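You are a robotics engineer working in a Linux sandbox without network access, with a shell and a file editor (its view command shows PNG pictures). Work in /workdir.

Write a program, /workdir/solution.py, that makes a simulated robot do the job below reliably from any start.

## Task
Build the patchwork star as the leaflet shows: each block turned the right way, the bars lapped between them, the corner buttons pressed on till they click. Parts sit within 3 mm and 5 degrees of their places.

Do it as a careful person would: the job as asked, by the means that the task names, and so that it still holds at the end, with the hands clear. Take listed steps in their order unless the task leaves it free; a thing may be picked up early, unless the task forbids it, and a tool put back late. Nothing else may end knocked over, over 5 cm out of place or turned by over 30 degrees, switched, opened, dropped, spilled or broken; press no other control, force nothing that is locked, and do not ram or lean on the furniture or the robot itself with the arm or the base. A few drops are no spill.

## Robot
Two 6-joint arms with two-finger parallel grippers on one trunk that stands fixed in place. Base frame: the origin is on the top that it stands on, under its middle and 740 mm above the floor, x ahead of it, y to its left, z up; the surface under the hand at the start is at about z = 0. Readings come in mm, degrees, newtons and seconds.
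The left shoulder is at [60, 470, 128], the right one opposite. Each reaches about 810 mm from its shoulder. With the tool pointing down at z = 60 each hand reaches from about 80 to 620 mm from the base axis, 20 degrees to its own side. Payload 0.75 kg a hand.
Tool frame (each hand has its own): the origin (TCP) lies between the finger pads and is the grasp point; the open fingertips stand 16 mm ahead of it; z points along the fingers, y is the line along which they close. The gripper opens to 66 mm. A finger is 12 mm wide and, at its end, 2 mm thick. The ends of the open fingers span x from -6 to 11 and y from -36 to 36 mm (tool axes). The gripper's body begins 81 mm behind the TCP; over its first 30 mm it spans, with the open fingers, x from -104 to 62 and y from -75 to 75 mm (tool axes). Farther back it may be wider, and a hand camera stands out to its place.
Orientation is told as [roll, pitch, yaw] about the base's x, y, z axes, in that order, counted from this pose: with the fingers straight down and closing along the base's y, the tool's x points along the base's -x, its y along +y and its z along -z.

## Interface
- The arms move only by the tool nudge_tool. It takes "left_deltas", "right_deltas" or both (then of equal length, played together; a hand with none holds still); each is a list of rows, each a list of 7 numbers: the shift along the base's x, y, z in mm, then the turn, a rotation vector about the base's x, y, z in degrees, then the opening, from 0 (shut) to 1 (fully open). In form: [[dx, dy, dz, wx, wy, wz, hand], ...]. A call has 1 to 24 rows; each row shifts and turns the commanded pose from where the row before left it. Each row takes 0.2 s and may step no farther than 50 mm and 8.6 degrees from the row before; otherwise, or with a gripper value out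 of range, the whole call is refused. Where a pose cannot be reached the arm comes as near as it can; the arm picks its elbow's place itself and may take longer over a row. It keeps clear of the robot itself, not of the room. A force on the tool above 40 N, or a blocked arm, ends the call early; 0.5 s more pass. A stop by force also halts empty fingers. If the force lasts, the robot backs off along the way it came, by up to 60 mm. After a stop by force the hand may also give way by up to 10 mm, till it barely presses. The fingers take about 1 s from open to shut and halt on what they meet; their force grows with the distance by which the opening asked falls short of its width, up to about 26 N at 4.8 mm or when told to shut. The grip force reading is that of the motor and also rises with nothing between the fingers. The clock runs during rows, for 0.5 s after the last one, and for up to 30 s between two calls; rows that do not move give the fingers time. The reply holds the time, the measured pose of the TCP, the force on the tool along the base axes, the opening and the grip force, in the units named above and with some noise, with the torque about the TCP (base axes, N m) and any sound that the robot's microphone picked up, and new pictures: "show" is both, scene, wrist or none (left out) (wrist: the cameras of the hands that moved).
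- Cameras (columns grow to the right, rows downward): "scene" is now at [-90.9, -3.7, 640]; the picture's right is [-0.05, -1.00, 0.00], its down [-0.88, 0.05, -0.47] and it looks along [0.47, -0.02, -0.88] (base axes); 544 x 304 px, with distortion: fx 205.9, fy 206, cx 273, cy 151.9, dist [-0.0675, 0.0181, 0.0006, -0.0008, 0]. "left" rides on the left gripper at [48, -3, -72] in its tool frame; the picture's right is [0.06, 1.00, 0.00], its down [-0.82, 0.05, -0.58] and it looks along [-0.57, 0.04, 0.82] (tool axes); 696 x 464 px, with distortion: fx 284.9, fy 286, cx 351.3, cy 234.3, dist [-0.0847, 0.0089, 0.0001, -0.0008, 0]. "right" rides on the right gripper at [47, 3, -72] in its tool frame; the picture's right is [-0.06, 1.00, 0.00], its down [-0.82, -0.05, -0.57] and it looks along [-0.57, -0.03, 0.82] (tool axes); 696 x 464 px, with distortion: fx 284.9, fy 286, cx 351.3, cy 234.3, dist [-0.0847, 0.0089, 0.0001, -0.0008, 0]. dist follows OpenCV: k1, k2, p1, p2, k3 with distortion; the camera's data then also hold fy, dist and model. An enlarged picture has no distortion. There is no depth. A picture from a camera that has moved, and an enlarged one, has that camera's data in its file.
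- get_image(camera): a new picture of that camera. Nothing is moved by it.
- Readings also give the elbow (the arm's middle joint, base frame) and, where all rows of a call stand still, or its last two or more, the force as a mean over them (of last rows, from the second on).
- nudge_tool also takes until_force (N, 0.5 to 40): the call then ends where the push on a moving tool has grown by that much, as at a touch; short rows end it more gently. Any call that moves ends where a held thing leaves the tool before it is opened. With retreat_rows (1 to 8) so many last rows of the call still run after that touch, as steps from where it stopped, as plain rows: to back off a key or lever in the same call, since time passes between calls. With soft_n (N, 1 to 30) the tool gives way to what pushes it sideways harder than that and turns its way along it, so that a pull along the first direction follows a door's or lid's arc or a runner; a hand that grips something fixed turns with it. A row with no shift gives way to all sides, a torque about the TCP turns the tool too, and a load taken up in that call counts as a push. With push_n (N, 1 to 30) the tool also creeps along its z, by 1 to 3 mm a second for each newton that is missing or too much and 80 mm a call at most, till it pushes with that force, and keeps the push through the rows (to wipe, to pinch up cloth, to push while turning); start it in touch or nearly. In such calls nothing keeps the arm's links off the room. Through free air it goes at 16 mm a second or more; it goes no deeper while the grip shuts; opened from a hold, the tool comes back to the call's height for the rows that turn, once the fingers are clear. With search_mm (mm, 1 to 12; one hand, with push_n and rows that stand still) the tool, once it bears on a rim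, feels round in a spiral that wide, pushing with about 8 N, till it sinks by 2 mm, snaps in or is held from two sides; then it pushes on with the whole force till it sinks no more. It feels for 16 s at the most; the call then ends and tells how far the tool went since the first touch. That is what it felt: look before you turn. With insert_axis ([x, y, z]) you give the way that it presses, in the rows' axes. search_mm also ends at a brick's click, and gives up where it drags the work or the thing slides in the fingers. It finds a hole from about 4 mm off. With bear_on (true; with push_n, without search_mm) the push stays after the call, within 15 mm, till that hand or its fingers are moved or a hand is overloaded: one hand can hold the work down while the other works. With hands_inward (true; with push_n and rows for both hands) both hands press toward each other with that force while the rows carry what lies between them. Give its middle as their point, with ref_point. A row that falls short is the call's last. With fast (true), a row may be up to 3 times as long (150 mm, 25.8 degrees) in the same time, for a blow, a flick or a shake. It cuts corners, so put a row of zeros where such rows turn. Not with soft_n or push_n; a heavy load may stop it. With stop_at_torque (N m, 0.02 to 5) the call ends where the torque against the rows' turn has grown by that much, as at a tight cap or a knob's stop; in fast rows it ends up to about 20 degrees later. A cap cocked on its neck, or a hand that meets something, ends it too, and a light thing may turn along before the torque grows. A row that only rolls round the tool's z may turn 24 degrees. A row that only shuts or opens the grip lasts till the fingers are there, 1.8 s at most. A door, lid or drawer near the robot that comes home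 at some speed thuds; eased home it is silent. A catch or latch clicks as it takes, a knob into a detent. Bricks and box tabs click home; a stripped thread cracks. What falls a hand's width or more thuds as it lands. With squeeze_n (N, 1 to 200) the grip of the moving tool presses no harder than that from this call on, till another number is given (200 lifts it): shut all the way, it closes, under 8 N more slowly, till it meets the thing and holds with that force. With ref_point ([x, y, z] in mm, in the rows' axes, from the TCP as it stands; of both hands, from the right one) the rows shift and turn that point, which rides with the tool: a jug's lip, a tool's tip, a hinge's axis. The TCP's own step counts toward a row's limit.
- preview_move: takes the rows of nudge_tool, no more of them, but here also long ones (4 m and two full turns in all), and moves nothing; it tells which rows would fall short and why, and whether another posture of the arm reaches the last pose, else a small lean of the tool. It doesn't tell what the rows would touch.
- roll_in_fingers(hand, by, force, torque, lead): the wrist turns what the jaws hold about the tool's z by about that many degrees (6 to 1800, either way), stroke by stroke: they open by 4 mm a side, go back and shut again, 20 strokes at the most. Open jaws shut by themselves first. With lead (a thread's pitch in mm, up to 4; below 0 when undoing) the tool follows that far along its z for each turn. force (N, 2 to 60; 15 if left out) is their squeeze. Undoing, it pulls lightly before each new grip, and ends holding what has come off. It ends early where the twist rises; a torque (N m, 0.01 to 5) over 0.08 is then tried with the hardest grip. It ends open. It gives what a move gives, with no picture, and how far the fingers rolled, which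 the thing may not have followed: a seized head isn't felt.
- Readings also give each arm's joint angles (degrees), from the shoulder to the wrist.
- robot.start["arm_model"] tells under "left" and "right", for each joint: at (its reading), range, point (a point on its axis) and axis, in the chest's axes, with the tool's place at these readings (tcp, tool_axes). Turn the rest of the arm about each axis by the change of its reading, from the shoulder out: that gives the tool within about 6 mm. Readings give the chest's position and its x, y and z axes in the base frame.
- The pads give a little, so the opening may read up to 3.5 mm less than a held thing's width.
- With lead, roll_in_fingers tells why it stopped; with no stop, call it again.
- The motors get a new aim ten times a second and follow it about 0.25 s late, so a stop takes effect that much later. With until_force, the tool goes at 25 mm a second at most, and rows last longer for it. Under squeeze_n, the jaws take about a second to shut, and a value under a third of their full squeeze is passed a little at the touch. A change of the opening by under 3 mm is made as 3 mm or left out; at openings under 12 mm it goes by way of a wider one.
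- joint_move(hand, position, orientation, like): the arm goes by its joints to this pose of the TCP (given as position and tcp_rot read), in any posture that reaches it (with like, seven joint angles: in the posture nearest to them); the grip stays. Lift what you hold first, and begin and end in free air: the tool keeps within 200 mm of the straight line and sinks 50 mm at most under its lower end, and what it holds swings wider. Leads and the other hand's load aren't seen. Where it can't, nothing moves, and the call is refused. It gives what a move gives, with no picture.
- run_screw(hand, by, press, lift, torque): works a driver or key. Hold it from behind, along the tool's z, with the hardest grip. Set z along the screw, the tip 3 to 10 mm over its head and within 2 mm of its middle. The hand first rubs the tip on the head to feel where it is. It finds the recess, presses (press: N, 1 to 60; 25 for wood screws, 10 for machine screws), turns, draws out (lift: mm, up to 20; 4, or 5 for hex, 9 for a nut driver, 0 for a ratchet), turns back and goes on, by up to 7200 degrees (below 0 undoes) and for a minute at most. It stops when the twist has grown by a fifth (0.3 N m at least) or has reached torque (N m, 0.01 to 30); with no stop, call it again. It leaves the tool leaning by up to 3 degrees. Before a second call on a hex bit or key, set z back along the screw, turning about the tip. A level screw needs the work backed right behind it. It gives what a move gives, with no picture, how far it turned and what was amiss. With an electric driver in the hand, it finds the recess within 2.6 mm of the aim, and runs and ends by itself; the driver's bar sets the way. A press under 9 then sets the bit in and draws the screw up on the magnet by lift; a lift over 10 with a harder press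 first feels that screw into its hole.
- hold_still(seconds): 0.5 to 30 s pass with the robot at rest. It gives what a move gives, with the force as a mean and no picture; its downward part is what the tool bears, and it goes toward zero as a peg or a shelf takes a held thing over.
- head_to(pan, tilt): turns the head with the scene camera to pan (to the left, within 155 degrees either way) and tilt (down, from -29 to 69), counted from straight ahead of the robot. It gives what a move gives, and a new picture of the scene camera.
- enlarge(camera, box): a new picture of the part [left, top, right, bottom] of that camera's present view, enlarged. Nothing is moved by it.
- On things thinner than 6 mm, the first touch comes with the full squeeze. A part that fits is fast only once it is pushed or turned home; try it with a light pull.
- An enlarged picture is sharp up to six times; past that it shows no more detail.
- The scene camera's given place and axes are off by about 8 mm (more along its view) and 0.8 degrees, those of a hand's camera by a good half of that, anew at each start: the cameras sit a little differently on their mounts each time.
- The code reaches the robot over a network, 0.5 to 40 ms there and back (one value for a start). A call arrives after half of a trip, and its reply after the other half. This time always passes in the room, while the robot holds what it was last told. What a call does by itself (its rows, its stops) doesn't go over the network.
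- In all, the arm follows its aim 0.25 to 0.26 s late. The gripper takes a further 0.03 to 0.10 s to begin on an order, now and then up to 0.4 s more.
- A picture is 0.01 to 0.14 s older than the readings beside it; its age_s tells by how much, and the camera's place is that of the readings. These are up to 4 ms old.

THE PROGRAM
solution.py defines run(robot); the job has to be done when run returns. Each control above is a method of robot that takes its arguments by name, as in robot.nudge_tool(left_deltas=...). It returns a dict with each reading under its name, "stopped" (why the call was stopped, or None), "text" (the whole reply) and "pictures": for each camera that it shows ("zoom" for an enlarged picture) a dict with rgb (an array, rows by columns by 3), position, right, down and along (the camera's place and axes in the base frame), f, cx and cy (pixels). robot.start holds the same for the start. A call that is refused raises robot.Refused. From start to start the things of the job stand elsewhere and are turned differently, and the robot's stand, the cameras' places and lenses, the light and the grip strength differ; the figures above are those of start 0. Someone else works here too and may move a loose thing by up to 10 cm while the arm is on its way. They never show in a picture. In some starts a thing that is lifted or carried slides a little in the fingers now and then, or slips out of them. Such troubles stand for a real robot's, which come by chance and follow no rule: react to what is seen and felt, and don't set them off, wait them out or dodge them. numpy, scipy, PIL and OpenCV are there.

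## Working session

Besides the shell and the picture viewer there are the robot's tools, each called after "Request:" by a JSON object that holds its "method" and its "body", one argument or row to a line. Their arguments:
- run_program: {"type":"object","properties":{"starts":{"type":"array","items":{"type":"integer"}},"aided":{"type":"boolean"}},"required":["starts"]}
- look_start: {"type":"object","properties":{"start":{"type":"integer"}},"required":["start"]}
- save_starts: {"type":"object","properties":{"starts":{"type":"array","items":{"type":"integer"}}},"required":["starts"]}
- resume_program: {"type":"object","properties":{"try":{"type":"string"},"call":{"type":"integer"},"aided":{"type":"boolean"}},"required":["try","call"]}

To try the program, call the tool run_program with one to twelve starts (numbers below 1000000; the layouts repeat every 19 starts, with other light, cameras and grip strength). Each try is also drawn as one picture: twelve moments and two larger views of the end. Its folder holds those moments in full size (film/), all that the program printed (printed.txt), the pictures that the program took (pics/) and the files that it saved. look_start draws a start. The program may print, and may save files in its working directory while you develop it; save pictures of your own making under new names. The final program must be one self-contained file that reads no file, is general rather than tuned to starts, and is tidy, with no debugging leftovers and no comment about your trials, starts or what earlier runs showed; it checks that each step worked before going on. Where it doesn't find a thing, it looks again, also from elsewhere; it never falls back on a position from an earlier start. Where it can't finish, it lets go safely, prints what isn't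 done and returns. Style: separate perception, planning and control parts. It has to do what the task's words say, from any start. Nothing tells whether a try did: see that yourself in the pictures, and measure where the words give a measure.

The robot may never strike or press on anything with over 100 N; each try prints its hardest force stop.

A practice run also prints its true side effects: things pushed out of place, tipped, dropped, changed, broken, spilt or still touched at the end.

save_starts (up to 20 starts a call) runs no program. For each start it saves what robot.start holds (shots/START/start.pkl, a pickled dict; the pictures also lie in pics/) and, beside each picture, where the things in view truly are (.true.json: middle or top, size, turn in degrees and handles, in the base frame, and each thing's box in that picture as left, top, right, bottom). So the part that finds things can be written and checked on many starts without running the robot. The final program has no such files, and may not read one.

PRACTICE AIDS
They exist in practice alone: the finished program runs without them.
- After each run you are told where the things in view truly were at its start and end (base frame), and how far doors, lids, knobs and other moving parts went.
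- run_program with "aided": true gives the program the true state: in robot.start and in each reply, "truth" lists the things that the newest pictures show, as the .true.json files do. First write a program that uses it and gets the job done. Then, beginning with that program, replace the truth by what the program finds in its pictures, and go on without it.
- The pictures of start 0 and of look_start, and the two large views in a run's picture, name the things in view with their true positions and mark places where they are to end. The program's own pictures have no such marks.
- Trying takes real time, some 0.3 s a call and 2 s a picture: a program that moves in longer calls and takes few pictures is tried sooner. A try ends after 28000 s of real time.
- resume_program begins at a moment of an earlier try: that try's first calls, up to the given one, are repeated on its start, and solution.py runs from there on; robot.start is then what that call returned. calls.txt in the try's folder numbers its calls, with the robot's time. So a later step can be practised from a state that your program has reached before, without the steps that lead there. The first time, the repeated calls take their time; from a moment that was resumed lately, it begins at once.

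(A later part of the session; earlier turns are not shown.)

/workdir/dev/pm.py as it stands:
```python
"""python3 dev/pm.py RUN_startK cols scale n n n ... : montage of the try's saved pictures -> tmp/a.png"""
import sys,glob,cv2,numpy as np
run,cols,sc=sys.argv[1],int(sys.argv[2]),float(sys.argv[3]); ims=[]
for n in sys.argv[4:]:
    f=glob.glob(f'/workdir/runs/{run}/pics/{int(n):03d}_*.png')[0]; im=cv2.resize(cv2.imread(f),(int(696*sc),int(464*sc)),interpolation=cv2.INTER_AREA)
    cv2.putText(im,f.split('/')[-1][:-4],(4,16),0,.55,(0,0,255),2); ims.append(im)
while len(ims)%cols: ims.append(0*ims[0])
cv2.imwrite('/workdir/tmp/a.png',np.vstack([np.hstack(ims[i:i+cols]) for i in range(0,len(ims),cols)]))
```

Request:
{"method": "run_program", "body": {
  "starts": [322,323,324,325,326,327,328,329,330,331,332,333]
}}

```text
start 322: the program ran to its end; ended at 1421 s after 969 calls; force stops 0; side effects: none; picture: runs/034_start322/film.png
truly, at the start (base frame, mm): patchwork board middle [392.0, -77.0, 25.0], turned -96.0 degrees; patchwork block middle [316.0, 109.0, 9.0], turned -90.0 degrees; patchwork block middle [390.0, 198.0, 9.0], turned -9.0 degrees; patchwork block middle [480.0, 333.0, 9.0], turned -87.0 degrees; patchwork block middle [257.0, 322.0, 9.0], turned -20.0 degrees; patchwork block middle [482.0, 120.0, 9.0], turned 178.0 degrees; patchwork block middle [213.0, 170.0, 9.0], turned -70.0 degrees; patchwork block middle [398.0, 121.0, 9.0], turned 173.0 degrees; patchwork block middle [301.0, 233.0, 9.0], turned -76.0 degrees; patchwork block middle [487.0, 231.0, 9.0], turned 13.0 degrees; light bar middle [390.0, -260.0, 14.0], turned -3.0 degrees; light bar middle [381.0, -312.0, 14.0], turned 2.0 degrees; light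 bar middle [390.0, -370.0, 14.0], turned -2.0 degrees; dark bar middle [393.0, -408.0, 14.0], turned 0.0 degrees; dark bar middle [392.0, -456.0, 14.0], turned 6.0 degrees; dark bar middle [381.0, -536.0, 14.0], turned -175.0 degrees
truly, at the end (base frame, mm): patchwork board middle [392.0, -77.0, 25.0], turned -96.0 degrees; patchwork block middle [392.0, -78.0, 21.0], turned 174.0 degrees; patchwork block middle [385.0, -148.0, 21.0], turned 174.0 degrees; patchwork block middle [399.0, -6.0, 21.0], turned -6.0 degrees; patchwork block middle [322.0, -70.0, 21.0], turned 84.0 degrees; patchwork block middle [463.0, -85.0, 21.0], turned -96.0 degrees; patchwork block middle [315.0, -141.0, 21.0], turned -96.0 degrees; patchwork block middle [470.0, -13.0, 21.0], turned 84.0 degrees; patchwork block middle [329.0, 0.0, 21.0], turned 174.0 degrees; patchwork block middle [456.0, -155.0, 21.0], turned -6.0 degrees; light bar middle [286.0, -67.0, 26.0], turned 84.0 degrees; light bar middle [357.0, -74.0, 26.0], turned 84.0 degrees; light bar middle [427.0, -81.0, 26.0], turned -96.0 degrees; dark bar middle [396.0, -42.0, 26.0], turned 174.0 degrees; dark bar middle [388.0, -113.0, 26.0], turned 174.0 degrees; dark bar middle [381.0, -184.0, 26.0], turned 174.0 degrees
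Setback: the left arm was stopped: stopped in row 23 (left hand): the held thing left the tool; the commanded pose is now the measured one.
Setback: the left arm was stopped: stopped in row 9 (left hand): the held thing left the tool; the commanded pose is now the measured one.
The star is finished.

start 323: the program ran to its end; ended at 1174 s after 820 calls; force stops 0; side effects: none; picture: runs/034_start323/film.png
truly, at the start (base frame, mm): patchwork board middle [385.0, -10.0, 25.0], turned -87.0 degrees; patchwork block middle [260.0, 187.0, 9.0], turned -130.0 degrees; patchwork block middle [399.0, 284.0, 9.0], turned -114.0 degrees; patchwork block middle [471.0, 418.0, 9.0], turned 131.0 degrees; patchwork block middle [183.0, 337.0, 9.0], turned -31.0 degrees; patchwork block middle [467.0, 180.0, 9.0], turned 177.0 degrees; patchwork block middle [310.0, 284.0, 9.0], turned -122.0 degrees; patchwork block middle [370.0, 194.0, 9.0], turned 164.0 degrees; patchwork block middle [346.0, 406.0, 9.0], turned -121.0 degrees; patchwork block middle [485.0, 265.0, 9.0], turned -19.0 degrees; light bar middle [319.0, -166.0, 14.0], turned 0.0 degrees; light bar middle [347.0, -211.0, 14.0], turned 1.0 degrees; light bar middle [326.0, -255.0, 14.0], turned -3.0 degrees; dark bar middle [367.0, -312.0, 14.0], turned -1.0 degrees; dark bar middle [453.0, -360.0, 14.0], turned 1.0 degrees; dark bar middle [338.0, -424.0, 14.0], turned 0.0 degrees
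truly, at the end (base frame, mm): patchwork board middle [386.0, -12.0, 25.0], turned -87.0 degrees; patchwork block middle [386.0, -12.0, 21.0], turned 93.0 degrees; patchwork block middle [383.0, 59.0, 21.0], turned 3.0 degrees; patchwork block middle [389.0, -82.0, 21.0], turned -177.0 degrees; patchwork block middle [315.0, -15.0, 21.0], turned 93.0 degrees; patchwork block middle [457.0, -8.0, 21.0], turned -87.0 degrees; patchwork block middle [311.0, 56.0, 21.0], turned -177.0 degrees; patchwork block middle [453.0, 63.0, 21.0], turned 93.0 degrees; patchwork block middle [318.0, -86.0, 21.0], turned -87.0 degrees; patchwork block middle [460.0, -79.0, 21.0], turned 3.0 degrees; light bar middle [279.0, -17.0, 26.0], turned 93.0 degrees; light bar middle [421.0, -10.0, 26.0], turned -87.0 degrees; light bar middle [350.0, -13.0, 26.0], turned -87.0 degrees; dark bar middle [391.0, -118.0, 26.0], turned -177.0 degrees; dark bar middle [384.0, 24.0, 26.0], turned -177.0 degrees; dark bar middle [387.0, -47.0, 26.0], turned -177.0 degrees
Setback: the teal block does not sit in its place.
The star is finished.

start 324: the program ran to its end; ended at 1137 s after 800 calls; force stops 0; side effects: none; picture: runs/034_start324/film.png
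truly, at the start (base frame, mm): patchwork board middle [345.0, 0.0, 25.0], turned -89.0 degrees; patchwork block middle [169.0, 199.0, 9.0], turned -73.0 degrees; patchwork block middle [332.0, 317.0, 9.0], turned -16.0 degrees; patchwork block middle [434.0, 421.0, 9.0], turned -78.0 degrees; patchwork block middle [228.0, 407.0, 9.0], turned 12.0 degrees; patchwork block middle [432.0, 175.0, 9.0], turned -179.0 degrees; patchwork block middle [178.0, 305.0, 9.0], turned -80.0 degrees; patchwork block middle [339.0, 219.0, 9.0], turned 35.0 degrees; patchwork block middle [307.0, 418.0, 9.0], turned -101.0 degrees; patchwork block middle [434.0, 315.0, 9.0], turned -4.0 degrees; light bar middle [283.0, -173.0, 14.0], turned 3.0 degrees; light bar middle [279.0, -223.0, 14.0], turned 0.0 degrees; light bar middle [315.0, -266.0, 14.0], turned -4.0 degrees; dark bar middle [301.0, -318.0, 14.0], turned 0.0 degrees; dark bar middle [230.0, -365.0, 14.0], turned -2.0 degrees; dark bar middle [321.0, -405.0, 14.0], turned 1.0 degrees
truly, at the end (base frame, mm): patchwork board middle [345.0, 1.0, 25.0], turned -89.0 degrees; patchwork block middle [345.0, 1.0, 21.0], turned 91.0 degrees; patchwork block middle [274.0, -1.0, 21.0], turned 91.0 degrees; patchwork block middle [344.0, 71.0, 21.0], turned 1.0 degrees; patchwork block middle [346.0, -70.0, 21.0], turned -179.0 degrees; patchwork block middle [417.0, 2.0, 21.0], turned -89.0 degrees; patchwork block middle [418.0, -69.0, 21.0], turned 1.0 degrees; patchwork block middle [273.0, 70.0, 21.0], turned -179.0 degrees; patchwork block middle [415.0, 73.0, 21.0], turned 91.0 degrees; patchwork block middle [275.0, -72.0, 21.0], turned -89.0 degrees; light bar middle [239.0, -1.0, 26.0], turned 91.0 degrees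; light bar middle [381.0, 1.0, 26.0], turned -89.0 degrees; light bar middle [310.0, 0.0, 26.0], turned -89.0 degrees; dark bar middle [347.0, -106.0, 26.0], turned -179.0 degrees; dark bar middle [345.0, 36.0, 26.0], turned -179.0 degrees; dark bar middle [343.0, 107.0, 26.0], turned -179.0 degrees
Setback: the red block is not where it was.
The star is finished.

start 325: the program ran to its end; ended at 1019 s after 687 calls; force stops 0; side effects: none; picture: runs/034_start325/film.png
truly, at the start (base frame, mm): patchwork board middle [385.0, -11.0, 25.0], turned -89.0 degrees; patchwork block middle [286.0, 191.0, 9.0], turned -72.0 degrees; patchwork block middle [404.0, 282.0, 9.0], turned 5.0 degrees; patchwork block middle [488.0, 379.0, 9.0], turned -89.0 degrees; patchwork block middle [193.0, 305.0, 9.0], turned 5.0 degrees; patchwork block middle [501.0, 184.0, 9.0], turned -169.0 degrees; patchwork block middle [297.0, 313.0, 9.0], turned -78.0 degrees; patchwork block middle [423.0, 205.0, 9.0], turned -178.0 degrees; patchwork block middle [334.0, 411.0, 9.0], turned -100.0 degrees; patchwork block middle [500.0, 291.0, 9.0], turned -6.0 degrees; light bar middle [352.0, -173.0, 14.0], turned -3.0 degrees; light bar middle [392.0, -229.0, 14.0], turned 0.0 degrees; light bar middle [376.0, -269.0, 14.0], turned 3.0 degrees; dark bar middle [390.0, -314.0, 14.0], turned 0.0 degrees; dark bar middle [380.0, -354.0, 14.0], turned 0.0 degrees; dark bar middle [332.0, -399.0, 14.0], turned -1.0 degrees
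truly, at the end (base frame, mm): patchwork board middle [384.0, -9.0, 25.0], turned -89.0 degrees; patchwork block middle [385.0, -10.0, 21.0], turned 1.0 degrees; patchwork block middle [386.0, -81.0, 21.0], turned -179.0 degrees; patchwork block middle [383.0, 61.0, 21.0], turned 1.0 degrees; patchwork block middle [313.0, -11.0, 21.0], turned 92.0 degrees; patchwork block middle [455.0, -8.0, 21.0], turned -89.0 degrees; patchwork block middle [312.0, 60.0, 21.0], turned -178.0 degrees; patchwork block middle [315.0, -82.0, 21.0], turned -89.0 degrees; patchwork block middle [454.0, 63.0, 21.0], turned 91.0 degrees; patchwork block middle [457.0, -79.0, 21.0], turned 1.0 degrees; light bar middle [277.0, -12.0, 26.0], turned 91.0 degrees; light bar middle [420.0, -9.0, 26.0], turned -89.0 degrees; light bar middle [349.0, -10.0, 26.0], turned -89.0 degrees; dark bar middle [381.0, 97.0, 26.0], turned -179.0 degrees; dark bar middle [384.0, 26.0, 26.0], turned -179.0 degrees; dark bar middle [385.0, -45.0, 26.0], turned -179.0 degrees
The star is finished.

start 326: the program ran to its end; ended at 1253 s after 819 calls; force stops 0; side effects: none; picture: runs/034_start326/film.png
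truly, at the start (base frame, mm): patchwork board middle [392.0, -104.0, 25.0], turned 175.0 degrees; patchwork block middle [245.0, 98.0, 9.0], turned -100.0 degrees; patchwork block middle [382.0, 190.0, 9.0], turned 3.0 degrees; patchwork block middle [499.0, 312.0, 9.0], turned 136.0 degrees; patchwork block middle [256.0, 302.0, 9.0], turned 16.0 degrees; patchwork block middle [481.0, 106.0, 9.0], turned -164.0 degrees; patchwork block middle [270.0, 206.0, 9.0], turned -121.0 degrees; patchwork block middle [387.0, 80.0, 9.0], turned 159.0 degrees; patchwork block middle [382.0, 330.0, 9.0], turned -57.0 degrees; patchwork block middle [453.0, 185.0, 9.0], turned 2.0 degrees; light bar middle [376.0, -260.0, 14.0], turned -1.0 degrees; light bar middle [370.0, -305.0, 14.0], turned -2.0 degrees; light bar middle [367.0, -361.0, 14.0], turned -7.0 degrees; dark bar middle [363.0, -416.0, 14.0], turned -2.0 degrees; dark bar middle [363.0, -465.0, 14.0], turned -1.0 degrees; dark bar middle [356.0, -521.0, 14.0], turned -7.0 degrees
truly, at the end (base frame, mm): patchwork board middle [392.0, -104.0, 25.0], turned 175.0 degrees; patchwork block middle [392.0, -104.0, 21.0], turned 175.0 degrees; patchwork block middle [462.0, -110.0, 21.0], turned -95.0 degrees; patchwork block middle [321.0, -98.0, 21.0], turned 85.0 degrees; patchwork block middle [386.0, -175.0, 21.0], turned 175.0 degrees; patchwork block middle [397.0, -33.0, 21.0], turned -5.0 degrees; patchwork block middle [315.0, -169.0, 21.0], turned -95.0 degrees; patchwork block middle [456.0, -181.0, 21.0], turned -5.0 degrees; patchwork block middle [327.0, -27.0, 21.0], turned 175.0 degrees; patchwork block middle [468.0, -39.0, 21.0], turned 85.0 degrees; light bar middle [400.0, 2.0, 26.0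], turned 175.0 degrees; light bar middle [394.0, -69.0, 26.0], turned 175.0 degrees; light bar middle [389.0, -139.0, 26.0], turned 175.0 degrees; dark bar middle [498.0, -113.0, 26.0], turned 85.0 degrees; dark bar middle [356.0, -101.0, 26.0], turned 85.0 degrees; dark bar middle [285.0, -95.0, 26.0], turned 85.0 degrees
Setback: the right arm was stopped: stopped in row 9 (right hand): the held thing left the tool; the commanded pose is now the measured one.
Setback: the dark bar is not where it was.
The star is finished.

start 327: the program ran to its end; ended at 944 s after 675 calls; force stops 0; side effects: none; picture: runs/034_start327/film.png
truly, at the start (base frame, mm): patchwork board middle [325.0, 29.0, 25.0], turned -90.0 degrees; patchwork block middle [259.0, 220.0, 9.0], turned -94.0 degrees; patchwork block middle [343.0, 296.0, 9.0], turned 11.0 degrees; patchwork block middle [413.0, 395.0, 9.0], turned -93.0 degrees; patchwork block middle [143.0, 316.0, 9.0], turned -2.0 degrees; patchwork block middle [418.0, 203.0, 9.0], turned 176.0 degrees; patchwork block middle [242.0, 328.0, 9.0], turned -83.0 degrees; patchwork block middle [337.0, 201.0, 9.0], turned 178.0 degrees; patchwork block middle [327.0, 434.0, 9.0], turned 27.0 degrees; patchwork block middle [425.0, 292.0, 9.0], turned -1.0 degrees; light bar middle [304.0, -161.0, 14.0], turned 2.0 degrees; light bar middle [318.0, -224.0, 14.0], turned -3.0 degrees; light bar middle [330.0, -262.0, 14.0], turned 0.0 degrees; dark bar middle [316.0, -305.0, 14.0], turned -4.0 degrees; dark bar middle [337.0, -359.0, 14.0], turned -3.0 degrees; dark bar middle [330.0, -400.0, 14.0], turned 0.0 degrees
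truly, at the end (base frame, mm): patchwork board middle [324.0, 30.0, 25.0], turned -90.0 degrees; patchwork block middle [324.0, 30.0, 21.0], turned -180.0 degrees; patchwork block middle [324.0, 100.0, 21.0], turned 0.0 degrees; patchwork block middle [324.0, -41.0, 21.0], turned -180.0 degrees; patchwork block middle [395.0, 30.0, 21.0], turned -90.0 degrees; patchwork block middle [253.0, 30.0, 21.0], turned 90.0 degrees; patchwork block middle [395.0, 101.0, 21.0], turned 90.0 degrees; patchwork block middle [253.0, 101.0, 21.0], turned 180.0 degrees; patchwork block middle [253.0, -42.0, 21.0], turned -90.0 degrees; patchwork block middle [395.0, -41.0, 21.0], turned 0.0 degrees; light bar middle [217.0, 29.0, 26.0], turned 90.0 degrees; light bar middle [288.0, 29.0, 26.0], turned 90.0 degrees; light bar middle [359.0, 30.0, 26.0], turned -90.0 degrees; dark bar middle [324.0, -77.0, 26.0], turned -180.0 degrees; dark bar middle [323.0, 65.0, 26.0], turned -180.0 degrees; dark bar middle [324.0, 136.0, 26.0], turned 0.0 degrees
The star is finished.

start 328: the program ran to its end; ended at 1114 s after 771 calls; force stops 0; side effects: none; picture: runs/034_start328/film.png
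truly, at the start (base frame, mm): patchwork board middle [397.0, 124.0, 25.0], turned -93.0 degrees; patchwork block middle [204.0, 254.0, 9.0], turned -22.0 degrees; patchwork block middle [400.0, 385.0, 9.0], turned -2.0 degrees; patchwork block middle [496.0, 525.0, 9.0], turned -117.0 degrees; patchwork block middle [208.0, 408.0, 9.0], turned 14.0 degrees; patchwork block middle [468.0, 308.0, 9.0], turned -175.0 degrees; patchwork block middle [314.0, 386.0, 9.0], turned -101.0 degrees; patchwork block middle [367.0, 304.0, 9.0], turned 174.0 degrees; patchwork block middle [316.0, 476.0, 9.0], turned -54.0 degrees; patchwork block middle [488.0, 389.0, 9.0], turned 5.0 degrees; light bar middle [356.0, -73.0, 14.0], turned -2.0 degrees; light bar middle [374.0, -116.0, 14.0], turned -3.0 degrees; light bar middle [362.0, -158.0, 14.0], turned 1.0 degrees; dark bar middle [346.0, -207.0, 14.0], turned 3.0 degrees; dark bar middle [370.0, -258.0, 14.0], turned -1.0 degrees; dark bar middle [380.0, -300.0, 14.0], turned 0.0 degrees
truly, at the end (base frame, mm): patchwork board middle [397.0, 124.0, 25.0], turned -93.0 degrees; patchwork block middle [396.0, 124.0, 21.0], turned 177.0 degrees; patchwork block middle [326.0, 128.0, 21.0], turned 87.0 degrees; patchwork block middle [393.0, 53.0, 21.0], turned 177.0 degrees; patchwork block middle [468.0, 121.0, 21.0], turned -93.0 degrees; patchwork block middle [400.0, 195.0, 21.0], turned -3.0 degrees; patchwork block middle [464.0, 50.0, 21.0], turned -3.0 degrees; patchwork block middle [329.0, 198.0, 21.0], turned 177.0 degrees; patchwork block middle [322.0, 57.0, 21.0], turned -93.0 degrees; patchwork block middle [471.0, 191.0, 21.0], turned 87.0 degrees; light bar middle [432.0, 122.0, 26.0], turned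 -93.0 degrees; light bar middle [361.0, 126.0, 26.0], turned -93.0 degrees; light bar middle [290.0, 129.0, 26.0], turned -93.0 degrees; dark bar middle [391.0, 17.0, 26.0], turned 177.0 degrees; dark bar middle [401.0, 230.0, 26.0], turned -3.0 degrees; dark bar middle [398.0, 159.0, 26.0], turned -3.0 degrees
Setback: the teal block is not where it was.
The star is finished.

start 329: the program ran to its end; ended at 1190 s after 790 calls; force stops 0; side effects: none; picture: runs/034_start329/film.png
truly, at the start (base frame, mm): patchwork board middle [395.0, 106.0, 25.0], turned -82.0 degrees; patchwork block middle [200.0, 282.0, 9.0], turned -116.0 degrees; patchwork block middle [390.0, 396.0, 9.0], turned 7.0 degrees; patchwork block middle [487.0, 532.0, 9.0], turned -103.0 degrees; patchwork block middle [215.0, 480.0, 9.0], turned -12.0 degrees; patchwork block middle [498.0, 306.0, 9.0], turned 174.0 degrees; patchwork block middle [262.0, 388.0, 9.0], turned -110.0 degrees; patchwork block middle [354.0, 309.0, 9.0], turned 176.0 degrees; patchwork block middle [332.0, 521.0, 9.0], turned -103.0 degrees; patchwork block middle [468.0, 431.0, 9.0], turned 2.0 degrees; light bar middle [361.0, -66.0, 14.0], turned 5.0 degrees; light bar middle [326.0, -114.0, 14.0], turned -2.0 degrees; light bar middle [369.0, -160.0, 14.0], turned -1.0 degrees; dark bar middle [333.0, -207.0, 14.0], turned -5.0 degrees; dark bar middle [378.0, -259.0, 14.0], turned 0.0 degrees; dark bar middle [391.0, -325.0, 14.0], turned 3.0 degrees
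truly, at the end (base frame, mm): patchwork board middle [395.0, 106.0, 25.0], turned -82.0 degrees; patchwork block middle [395.0, 106.0, 21.0], turned 98.0 degrees; patchwork block middle [384.0, 177.0, 21.0], turned 8.0 degrees; patchwork block middle [465.0, 117.0, 21.0], turned -82.0 degrees; patchwork block middle [405.0, 36.0, 21.0], turned -172.0 degrees; patchwork block middle [324.0, 96.0, 21.0], turned 98.0 degrees; patchwork block middle [475.0, 46.0, 21.0], turned 8.0 degrees; patchwork block middle [314.0, 166.0, 21.0], turned -172.0 degrees; patchwork block middle [454.0, 187.0, 21.0], turned 98.0 degrees; patchwork block middle [335.0, 25.0, 21.0], turned -82.0 degrees; light bar middle [429.0, 112.0, 26.0], turned 98.0 degrees; light bar middle [359.0, 101.0, 26.0], turned -82.0 degrees; light bar middle [289.0, 91.0, 26.0], turned 98.0 degrees; dark bar middle [410.0, 1.0, 26.0], turned -171.0 degrees; dark bar middle [389.0, 141.0, 26.0], turned 8.0 degrees; dark bar middle [379.0, 212.0, 26.0], turned -172.0 degrees
The star is finished.

start 330: the program ran to its end; ended at 1179 s after 820 calls; force stops 0; side effects: none; picture: runs/034_start330/film.png
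truly, at the start (base frame, mm): patchwork board middle [401.0, 32.0, 25.0], turned -89.0 degrees; patchwork block middle [202.0, 152.0, 9.0], turned -101.0 degrees; patchwork block middle [369.0, 274.0, 9.0], turned 1.0 degrees; patchwork block middle [469.0, 426.0, 9.0], turned -100.0 degrees; patchwork block middle [256.0, 398.0, 9.0], turned -26.0 degrees; patchwork block middle [480.0, 212.0, 9.0], turned 178.0 degrees; patchwork block middle [196.0, 289.0, 9.0], turned -100.0 degrees; patchwork block middle [294.0, 221.0, 9.0], turned 169.0 degrees; patchwork block middle [336.0, 399.0, 9.0], turned -86.0 degrees; patchwork block middle [469.0, 295.0, 9.0], turned -2.0 degrees; light bar middle [348.0, -151.0, 14.0], turned 12.0 degrees; light bar middle [347.0, -217.0, 14.0], turned -4.0 degrees; light bar middle [382.0, -261.0, 14.0], turned 0.0 degrees; dark bar middle [343.0, -300.0, 14.0], turned -2.0 degrees; dark bar middle [413.0, -338.0, 14.0], turned -1.0 degrees; dark bar middle [280.0, -385.0, 14.0], turned -5.0 degrees
truly, at the end (base frame, mm): patchwork board middle [400.0, 31.0, 25.0], turned -90.0 degrees; patchwork block middle [400.0, 31.0, 21.0], turned 0.0 degrees; patchwork block middle [329.0, 31.0, 21.0], turned 91.0 degrees; patchwork block middle [399.0, 103.0, 21.0], turned 0.0 degrees; patchwork block middle [400.0, -40.0, 21.0], turned -180.0 degrees; patchwork block middle [471.0, 32.0, 21.0], turned -90.0 degrees; patchwork block middle [471.0, 103.0, 21.0], turned 90.0 degrees; patchwork block middle [328.0, 102.0, 21.0], turned -180.0 degrees; patchwork block middle [472.0, -39.0, 21.0], turned 0.0 degrees; patchwork block middle [329.0, -40.0, 21.0], turned -90.0 degrees; light bar middle [293.0, 31.0, 26.0], turned -90.0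 degrees; light bar middle [364.0, 31.0, 26.0], turned -90.0 degrees; light bar middle [435.0, 32.0, 26.0], turned 90.0 degrees; dark bar middle [399.0, 138.0, 26.0], turned -180.0 degrees; dark bar middle [400.0, 67.0, 26.0], turned -180.0 degrees; dark bar middle [400.0, -4.0, 26.0], turned -180.0 degrees
Setback: the left arm was stopped: stopped in row 5 (left hand): the held thing left the tool; the commanded pose is now the measured one.
Setback: the right arm was stopped: stopped in row 9 (right hand): the held thing left the tool; the commanded pose is now the measured one.
The star is finished.

start 331: the program ran to its end; ended at 1595 s after 1015 calls; force stops 0; side effects: none; picture: runs/034_start331/film.png
truly, at the start (base frame, mm): patchwork board middle [371.0, 123.0, 25.0], turned -96.0 degrees; patchwork block middle [273.0, 301.0, 9.0], turned -89.0 degrees; patchwork block middle [401.0, 393.0, 9.0], turned -6.0 degrees; patchwork block middle [485.0, 485.0, 9.0], turned -156.0 degrees; patchwork block middle [293.0, 487.0, 9.0], turned -7.0 degrees; patchwork block middle [469.0, 305.0, 9.0], turned -171.0 degrees; patchwork block middle [271.0, 403.0, 9.0], turned -87.0 degrees; patchwork block middle [382.0, 315.0, 9.0], turned -177.0 degrees; patchwork block middle [371.0, 529.0, 9.0], turned -98.0 degrees; patchwork block middle [484.0, 405.0, 9.0], turned 4.0 degrees; light bar middle [342.0, -71.0, 14.0], turned -4.0 degrees; light bar middle [373.0, -117.0, 14.0], turned -1.0 degrees; light bar middle [406.0, -167.0, 14.0], turned -2.0 degrees; dark bar middle [365.0, -212.0, 14.0], turned -2.0 degrees; dark bar middle [367.0, -252.0, 14.0], turned 2.0 degrees; dark bar middle [356.0, -318.0, 14.0], turned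 -3.0 degrees
truly, at the end (base frame, mm): patchwork board middle [371.0, 122.0, 25.0], turned -97.0 degrees; patchwork block middle [371.0, 122.0, 21.0], turned 173.0 degrees; patchwork block middle [363.0, 52.0, 21.0], turned 173.0 degrees; patchwork block middle [300.0, 130.0, 21.0], turned 83.0 degrees; patchwork block middle [379.0, 193.0, 21.0], turned -7.0 degrees; patchwork block middle [442.0, 114.0, 21.0], turned -97.0 degrees; patchwork block middle [434.0, 43.0, 21.0], turned -7.0 degrees; patchwork block middle [292.0, 60.0, 21.0], turned -97.0 degrees; patchwork block middle [309.0, 201.0, 21.0], turned 173.0 degrees; patchwork block middle [450.0, 185.0, 21.0], turned 84.0 degrees; light bar middle [265.0, 134.0, 26.0], turned 83.0 degrees; light bar middle [336.0, 126.0, 26.0], turned 83.0 degrees; light bar middle [407.0, 118.0, 26.0], turned 83.0 degrees; dark bar middle [375.0, 158.0, 26.0], turned 173.0 degrees; dark bar middle [367.0, 87.0, 26.0], turned -7.0 degrees; dark bar middle [359.0, 16.0, 26.0], turned 173.0 degrees
The star is finished.

start 332: the program ran to its end; ended at 1275 s after 883 calls; force stops 0; side effects: none; picture: runs/034_start332/film.png
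truly, at the start (base frame, mm): patchwork board middle [393.0, 93.0, 25.0], turned -93.0 degrees; patchwork block middle [243.0, 291.0, 9.0], turned 163.0 degrees; patchwork block middle [383.0, 378.0, 9.0], turned 0.0 degrees; patchwork block middle [493.0, 504.0, 9.0], turned -100.0 degrees; patchwork block middle [300.0, 488.0, 9.0], turned 20.0 degrees; patchwork block middle [464.0, 274.0, 9.0], turned -168.0 degrees; patchwork block middle [195.0, 382.0, 9.0], turned -109.0 degrees; patchwork block middle [346.0, 270.0, 9.0], turned 165.0 degrees; patchwork block middle [402.0, 491.0, 9.0], turned -93.0 degrees; patchwork block middle [456.0, 394.0, 9.0], turned 5.0 degrees; light bar middle [376.0, -74.0, 14.0], turned 0.0 degrees; light bar middle [303.0, -119.0, 14.0], turned -2.0 degrees; light bar middle [388.0, -168.0, 14.0], turned 0.0 degrees; dark bar middle [400.0, -219.0, 14.0], turned -1.0 degrees; dark bar middle [368.0, -255.0, 14.0], turned -180.0 degrees; dark bar middle [417.0, -320.0, 14.0], turned -10.0 degrees
truly, at the end (base frame, mm): patchwork board middle [393.0, 93.0, 25.0], turned -93.0 degrees; patchwork block middle [393.0, 93.0, 21.0], turned -93.0 degrees; patchwork block middle [322.0, 96.0, 21.0], turned 87.0 degrees; patchwork block middle [389.0, 22.0, 21.0], turned 177.0 degrees; patchwork block middle [396.0, 164.0, 21.0], turned -3.0 degrees; patchwork block middle [464.0, 89.0, 21.0], turned -93.0 degrees; patchwork block middle [460.0, 18.0, 21.0], turned -3.0 degrees; patchwork block middle [326.0, 167.0, 21.0], turned 177.0 degrees; patchwork block middle [468.0, 160.0, 21.0], turned 87.0 degrees; patchwork block middle [319.0, 26.0, 21.0], turned -93.0 degrees; light bar middle [428.0, 91.0, 26.0], turned -93.0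 degrees; light bar middle [286.0, 98.0, 26.0], turned -93.0 degrees; light bar middle [357.0, 95.0, 26.0], turned 87.0 degrees; dark bar middle [391.0, 58.0, 26.0], turned 177.0 degrees; dark bar middle [395.0, 128.0, 26.0], turned -3.0 degrees; dark bar middle [398.0, 199.0, 26.0], turned -3.0 degrees
Setback: the left arm was stopped: stopped in row 4 (left hand): the held thing left the tool; the commanded pose is now the measured one.
Setback: the left arm was stopped: stopped in row 1 (left hand): the held thing left the tool; the commanded pose is now the measured one.
Setback: the red block is not where it was.
The star is finished.

start 333: the program ran to its end; ended at 1162 s after 793 calls; force stops 0; side effects: none; picture: runs/034_start333/film.png
truly, at the start (base frame, mm): patchwork board middle [364.0, 28.0, 25.0], turned 90.0 degrees; patchwork block middle [313.0, 199.0, 9.0], turned -83.0 degrees; patchwork block middle [403.0, 279.0, 9.0], turned 6.0 degrees; patchwork block middle [517.0, 426.0, 9.0], turned -106.0 degrees; patchwork block middle [159.0, 314.0, 9.0], turned 40.0 degrees; patchwork block middle [510.0, 205.0, 9.0], turned 176.0 degrees; patchwork block middle [270.0, 334.0, 9.0], turned -71.0 degrees; patchwork block middle [390.0, 205.0, 9.0], turned 178.0 degrees; patchwork block middle [358.0, 415.0, 9.0], turned -83.0 degrees; patchwork block middle [488.0, 337.0, 9.0], turned -19.0 degrees; light bar middle [308.0, -138.0, 14.0], turned 3.0 degrees; light bar middle [403.0, -221.0, 14.0], turned -4.0 degrees; light bar middle [356.0, -269.0, 14.0], turned -2.0 degrees; dark bar middle [376.0, -314.0, 14.0], turned 1.0 degrees; dark bar middle [380.0, -354.0, 14.0], turned 0.0 degrees; dark bar middle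 [321.0, -422.0, 14.0], turned 18.0 degrees
truly, at the end (base frame, mm): patchwork board middle [364.0, 28.0, 25.0], turned 90.0 degrees; patchwork block middle [364.0, 28.0, 21.0], turned 0.0 degrees; patchwork block middle [293.0, 28.0, 21.0], turned 90.0 degrees; patchwork block middle [364.0, 99.0, 21.0], turned 0.0 degrees; patchwork block middle [435.0, 28.0, 21.0], turned -90.0 degrees; patchwork block middle [364.0, -43.0, 21.0], turned 180.0 degrees; patchwork block middle [293.0, 99.0, 21.0], turned 180.0 degrees; patchwork block middle [435.0, -43.0, 21.0], turned 0.0 degrees; patchwork block middle [435.0, 99.0, 21.0], turned 90.0 degrees; patchwork block middle [293.0, -43.0, 21.0], turned -90.0 degrees; light bar middle [400.0, 28.0, 26.0], turned -90.0 degrees; light bar middle [471.0, 28.0, 26.0], turned 90.0 degrees; light bar middle [329.0, 28.0, 26.0], turned -90.0 degrees; dark bar middle [365.0, 63.0, 26.0], turned 180.0 degrees; dark bar middle [364.0, 134.0, 26.0], turned 0.0 degrees; dark bar middle [364.0, -8.0, 26.0], turned 180.0 degrees
Setback: the left arm was stopped: stopped in row 5 (left hand): the held thing left the tool; the commanded pose is now the measured one.
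Setback: the right arm was stopped: stopped in row 9 (right hand): the held thing left the tool; the commanded pose is now the measured one.
The star is finished.
```

```bash
cd /workdir; ls runs/034_start322; cat dev/end.py; python3 dev/end.py 034; cat > tmp/measure.py <<'E'
import numpy as np
D={322:"392 -77 -96;392 -78 174;385 -148 174;399 -6 -6;322 -70 84;463 -85 -96;315 -141 -96;470 -13 84;329 0 174;456 -155 -6;286 -67 84;357 -74 84;427 -81 -96;396 -42 174;388 -113 174;381 -184 174",
323:"386 -12 -87;386 -12 93;383 59 3;389 -82 -177;315 -15 93;457 -8 -87;311 56 -177;453 63 93;318 -86 -87;460 -79 3;279 -17 93;421 -10 -87;350 -13 -87;391 -118 -177;384 24 -177;387 -47 -177",
324:"345 1 -89;345 1 91;274 -1 91;344 71 1;346 -70 -179;417 2 -89;418 -69 1;273 70 -179;415 73 91;275 -72 -89;239 -1 91;381 1 -89;310 0 -89;347 -106 -179;345 36 -179;343 107 -179",
325:"384 -9 -89;385 -10 1;386 -81 -179;383 61 1;313 -11 92;455 -8 -89;312 60 -178;315 -82 -89;454 63 91;457 -79 1;277 -12 91;420 -9 -89;349 -10 -89;381 97 -179;384 26 -179;385 -45 -179",
326:"392 -104 175;392 -104 175;462 -110 -95;321 -98 85;386 -175 175;397 -33 -5;315 -169 -95;456 -181 -5;327 -27 175;468 -39 85;400 2 175;394 -69 175;389 -139 175;498 -113 85;356 -101 85;285 -95 85",
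327:"324 30 -90;324 30 -180;324 100 0;324 -41 -180;395 30 -90;253 30 90;395 101 90;253 101 180;253 -42 -90;395 -41 0;217 29 90;288 29 90;359 30 -90;324 -77 -180;323 65 -180;324 136 0",
328:"397 124 -93;396 124 177;326 128 87;393 53 177;468 121 -93;400 195 -3;464 50 -3;329 198 177;322 57 -93;471 191 87;432 122 -93;361 126 -93;290 129 -93;391 17 177;401 230 -3;398 159 -3",
329:"395 106 -82;395 106 98;384 177 8;465 117 -82;405 36 -172;324 96 98;475 46 8;314 166 -172;454 187 98;335 25 -82;429 112 98;359 101 -82;289 91 98;410 1 -171;389 141 8;379 212 -172",
330:"400 31 -90;400 31 0;329 31 91;399 103 0;400 -40 -180;471 32 -90;471 103 90;328 102 -180;472 -39 0;329 -40 -90;293 31 -90;364 31 -90;435 32 90;399 138 -180;400 67 -180;400 -4 -180",
331:"371 122 -97;371 122 173;363 52 173;300 130 83;379 193 -7;442 114 -97;434 43 -7;292 60 -97;309 201 173;450 185 84;265 134 83;336 126 83;407 118 83;375 158 173;367 87 -7;359 16 173",
332:"393 93 -93;393 93 -93;322 96 87;389 22 177;396 164 -3;464 89 -93;460 18 -3;326 167 177;468 160 87;319 26 -93;428 91 -93;286 98 -93;357 95 87;391 58 177;395 128 -3;398 199 -3",
333:"364 28 90;364 28 0;293 28 90;364 99 0;435 28 -90;364 -43 180;293 99 180;435 -43 0;435 99 90;293 -43 -90;400 28 -90;471 28 90;329 28 -90;365 63 180;364 134 0;364 -8 180"}
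for k,s in D.items():
    A=np.array([r.split() for r in s.split(';')],float); b=A[0]; z=((A[1:,0]-b[0])+1j*(A[1:,1]-b[1]))*np.exp(-1j*np.radians(b[2]))
    g=np.round(z.real/35.5)*35.5+1j*np.round(z.imag/35.5)*35.5; t=(A[1:,2]-b[2]+45)%90-45
    rel=np.round((A[2:10,2]-b[2]-np.degrees(np.angle(g[1:9])))%360).astype(int)
    print(k,'max off %.1f mm %.0f deg'%(abs(z-g).max(),abs(t).max()),'turn against own direction',rel.tolist())
E
python3 tmp/measure.py; cmp solution.py tmp/solution_034.py && cmp solution.py runs/034_start322/solution.py && echo same
```

```text
calls.txt
film
film.png
pics
printed.txt
solution.py
"""python3 dev/end.py RUN [starts] -> tmp/a.png : the board in the last overview of each try"""
import sys; sys.path.insert(0,'/workdir/dev'); from lib import *
import json,re,os
ims=[]
runs=sorted(glob.glob(f'/workdir/runs/{sys.argv[1]}_start*'))
if sys.argv[2:]: runs=[r for r in runs if r.split('start')[-1] in sys.argv[2:]]
for run in runs:
    Z=sorted(glob.glob(run+'/pics/*_zoom.png'),key=lambda f:int(os.path.basename(f).split('_')[0]))[-4:]
    tiles=[{**json.load(open(z[:-3]+'json')),'rgb':cv2.imread(z)[:,:,::-1].astype(np.float32)} for z in Z]
    pic=Picture(stitched(tiles,600),camera_pose(tiles[0])); view=ColourView(pic,table_colour([pic]))
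    w=World()
    for s in w.slots: s.filled=True
    f=find_board(view,w); c=pic.project([f.place[:3,3]+(0,0,25)])[0]
    M=np.array([[1,0,-(c[0]-130)],[0,1,-(c[1]-110)]])*1.6
    im=u8(cv2.warpAffine(pic.rgb,M,(416,352),flags=cv2.INTER_CUBIC))[:,:,::-1].copy()
    cv2.putText(im,run.split('start')[-1]+f' q{f.quality:.2f}',(4,16),0,.55,(0,0,0),2); ims.append(im)
n=min(len(ims),4)
while len(ims)%n: ims.append(0*ims[0])
cv2.imwrite('/workdir/tmp/a.png',np.vstack([np.hstack(ims[i:i+n]) for i in range(0,len(ims),n)]))
322 max off 1.3 mm 0 deg turn against own direction [270, 270, 270, 270, 45, 45, 45, 45]
323 max off 1.2 mm 0 deg turn against own direction [270, 270, 270, 270, 45, 45, 45, 45]
324 max off 1.0 mm 0 deg turn against own direction [270, 270, 270, 270, 45, 45, 45, 45]
325 max off 1.4 mm 1 deg turn against own direction [270, 270, 271, 270, 46, 45, 45, 45]
326 max off 1.3 mm 0 deg turn against own direction [270, 270, 270, 270, 45, 45, 45, 45]
327 max off 1.1 mm 0 deg turn against own direction [270, 270, 270, 270, 45, 45, 45, 45]
328 max off 1.6 mm 0 deg turn against own direction [270, 270, 270, 270, 45, 45, 45, 45]
329 max off 1.6 mm 1 deg turn against own direction [270, 270, 270, 270, 45, 45, 45, 45]
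330 max off 1.4 mm 1 deg turn against own direction [271, 270, 270, 270, 45, 45, 45, 45]
331 max off 1.2 mm 1 deg turn against own direction [270, 270, 270, 270, 45, 45, 45, 46]
332 max off 0.9 mm 0 deg turn against own direction [270, 270, 270, 270, 45, 45, 45, 45]
333 max off 1.1 mm 0 deg turn against own direction [270, 270, 270, 270, 45, 45, 45, 45]
same
```

View /workdir/tmp/a.png

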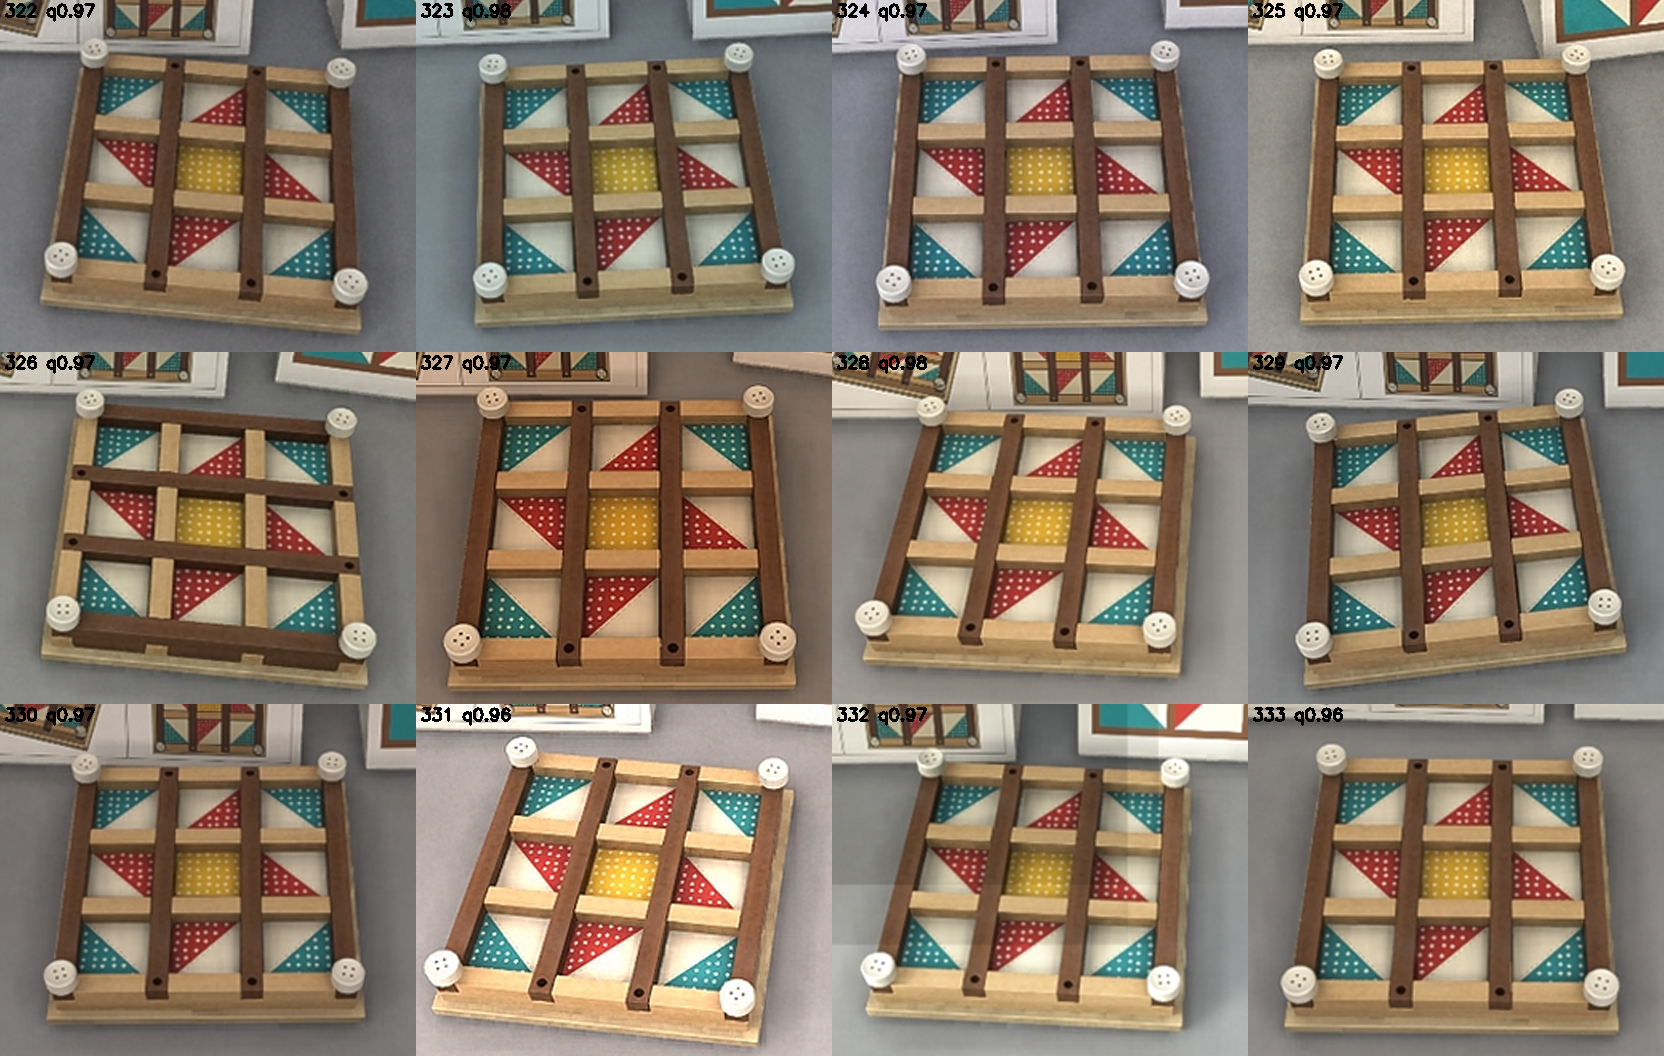

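```bash
cd /workdir; python3 - <<'E'
import re,glob,os
C=[l.split() for l in open('runs/034_start323/calls.txt') if l[0].isdigit()]
print([c[0] for c in C if c[-1]=='head_to'])
print(' '.join(os.path.basename(f)[:-4] for f in sorted(glob.glob('runs/034_start323/pics/*.png'),key=lambda f:int(os.path.basename(f).split('_')[0])))[:1900])
E
grep -c "left the tool" runs/034_start*/printed.txt; grep -c "not where" runs/034_start*/printed.txt | grep -v ":0"
```

```text
['3', '42', '47', '52', '207', '212', '217', '242', '260', '816']
000_scene 000_left 000_right 004_scene 005_zoom 006_zoom 007_zoom 008_zoom 011_left 015_left 018_left 021_left 025_left 028_left 030_left 034_right 038_right 041_right 043_right 046_right 050_right 053_right 056_scene 057_zoom 058_zoom 059_zoom 060_zoom 061_scene 062_zoom 063_zoom 064_zoom 065_zoom 066_scene 067_zoom 068_zoom 069_zoom 070_zoom 073_left 075_left 080_left 082_left 086_left 094_left 103_left 107_left 109_left 114_left 118_left 121_left 130_left 140_left 144_left 148_left 155_left 157_left 160_left 169_left 179_left 181_left 186_left 192_left 195_left 200_left 207_left 218_left 223_left 231_left 240_scene 241_zoom 242_zoom 243_zoom 244_zoom 245_scene 246_zoom 247_zoom 248_zoom 249_zoom 250_scene 251_zoom 252_zoom 253_zoom 254_zoom 256_left 260_left 266_right 270_right 276_right 277_scene 278_zoom 279_zoom 280_zoom 281_zoom 284_right 296_scene 297_zoom 298_zoom 299_zoom 300_zoom 302_right 304_right 308_right 310_right 315_right 323_right 326_left 328_left 333_left 335_left 338_left 346_left 348_left 351_left 356_left 359_left 363_left 373_left 376_left 380_left 384_left 387_left 396_right 398_right 405_right 407_right 413_right 421_right 424_left 427_left 432_left 435_left 444_right 448_right 453_right 456_right 461_right 470_right 474_left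 476_left 481_left 484_left 489_left 497_left 501_right 503_right 508_right 511_right 514_right 519_right 521_right 527_right 529_right 534_right 538_right 540_right 546_right 551_right 553_right 558_right 560_right 562_right 567_right 569_right 574_right 580_right 583_right 589_right 591_right 596_right 601_right 604_right 608_right 609_zoom 613_right 614_zoom 617_right 618_zoom 620_right 621_zoom 626_right 627_zoom 630_right 633_right 639_right 642_right 648_right 649_zoom 654_right 655_zoom 657_right 658_zoom 660_right 661_zoom 666_right 667_zoom 670_right 672_right 676_right 679_right 682_right 683_zoom 687_right 688
runs/034_start322/printed.txt:2
runs/034_start323/printed.txt:0
runs/034_start324/printed.txt:0
runs/034_start325/printed.txt:0
runs/034_start326/printed.txt:1
runs/034_start327/printed.txt:0
runs/034_start328/printed.txt:0
runs/034_start329/printed.txt:0
runs/034_start330/printed.txt:2
runs/034_start331/printed.txt:0
runs/034_start332/printed.txt:2
runs/034_start333/printed.txt:2
runs/034_start324/printed.txt:1
runs/034_start326/printed.txt:1
runs/034_start328/printed.txt:1
runs/034_start332/printed.txt:1
```

```bash
cd /workdir; python3 dev/pm.py 034_start323 3 0.7 200 207 218 223 231 256 266 276 284
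```

```text
(no output)
```

View /workdir/tmp/a.png

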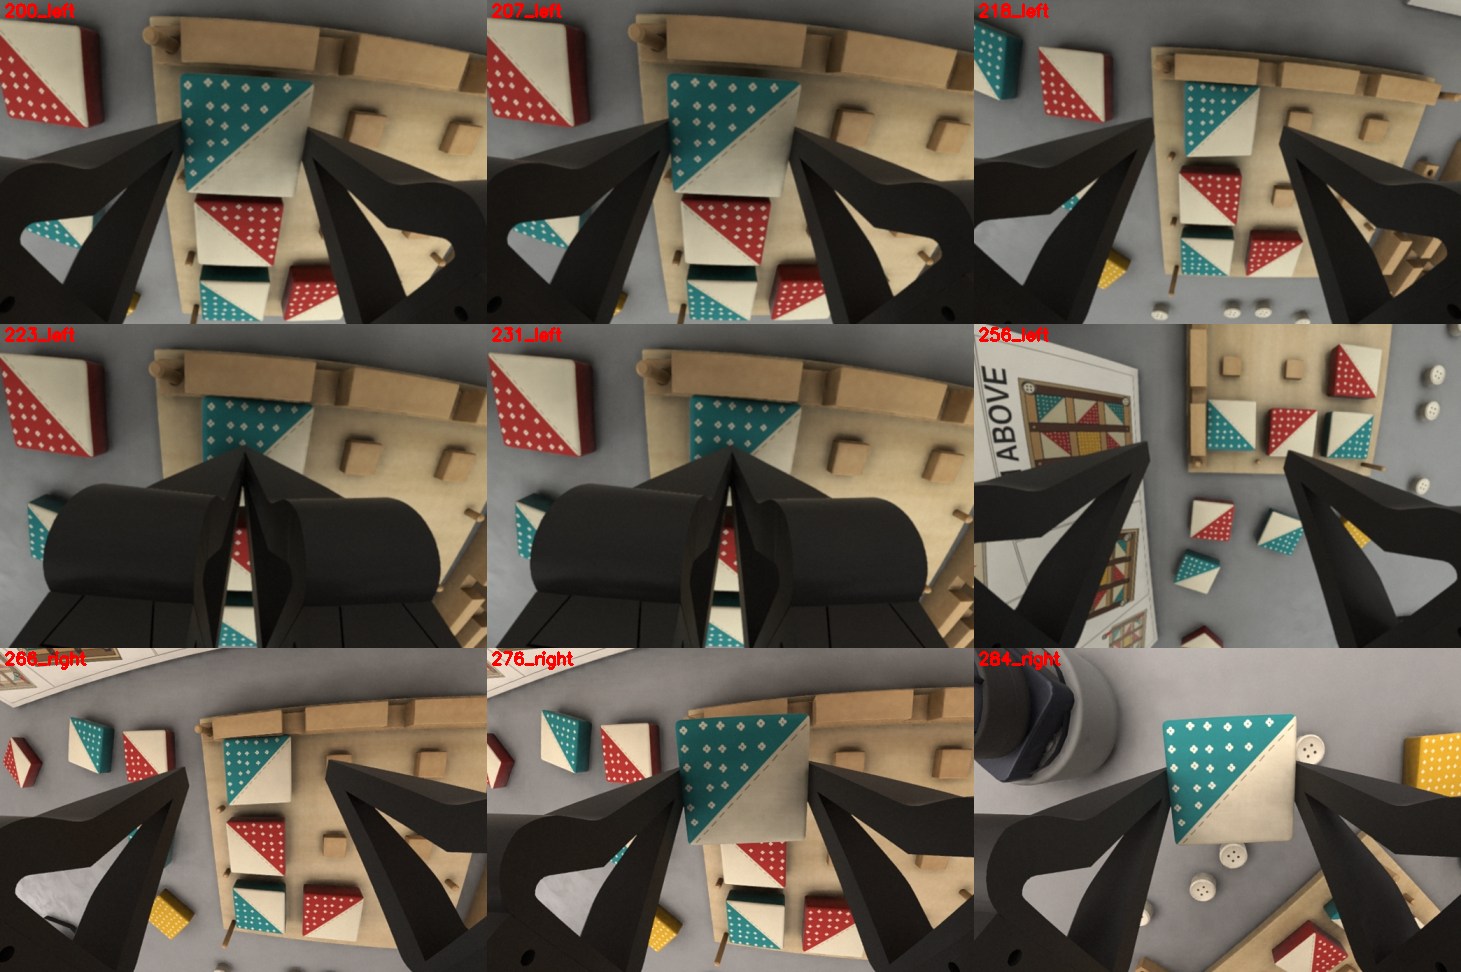

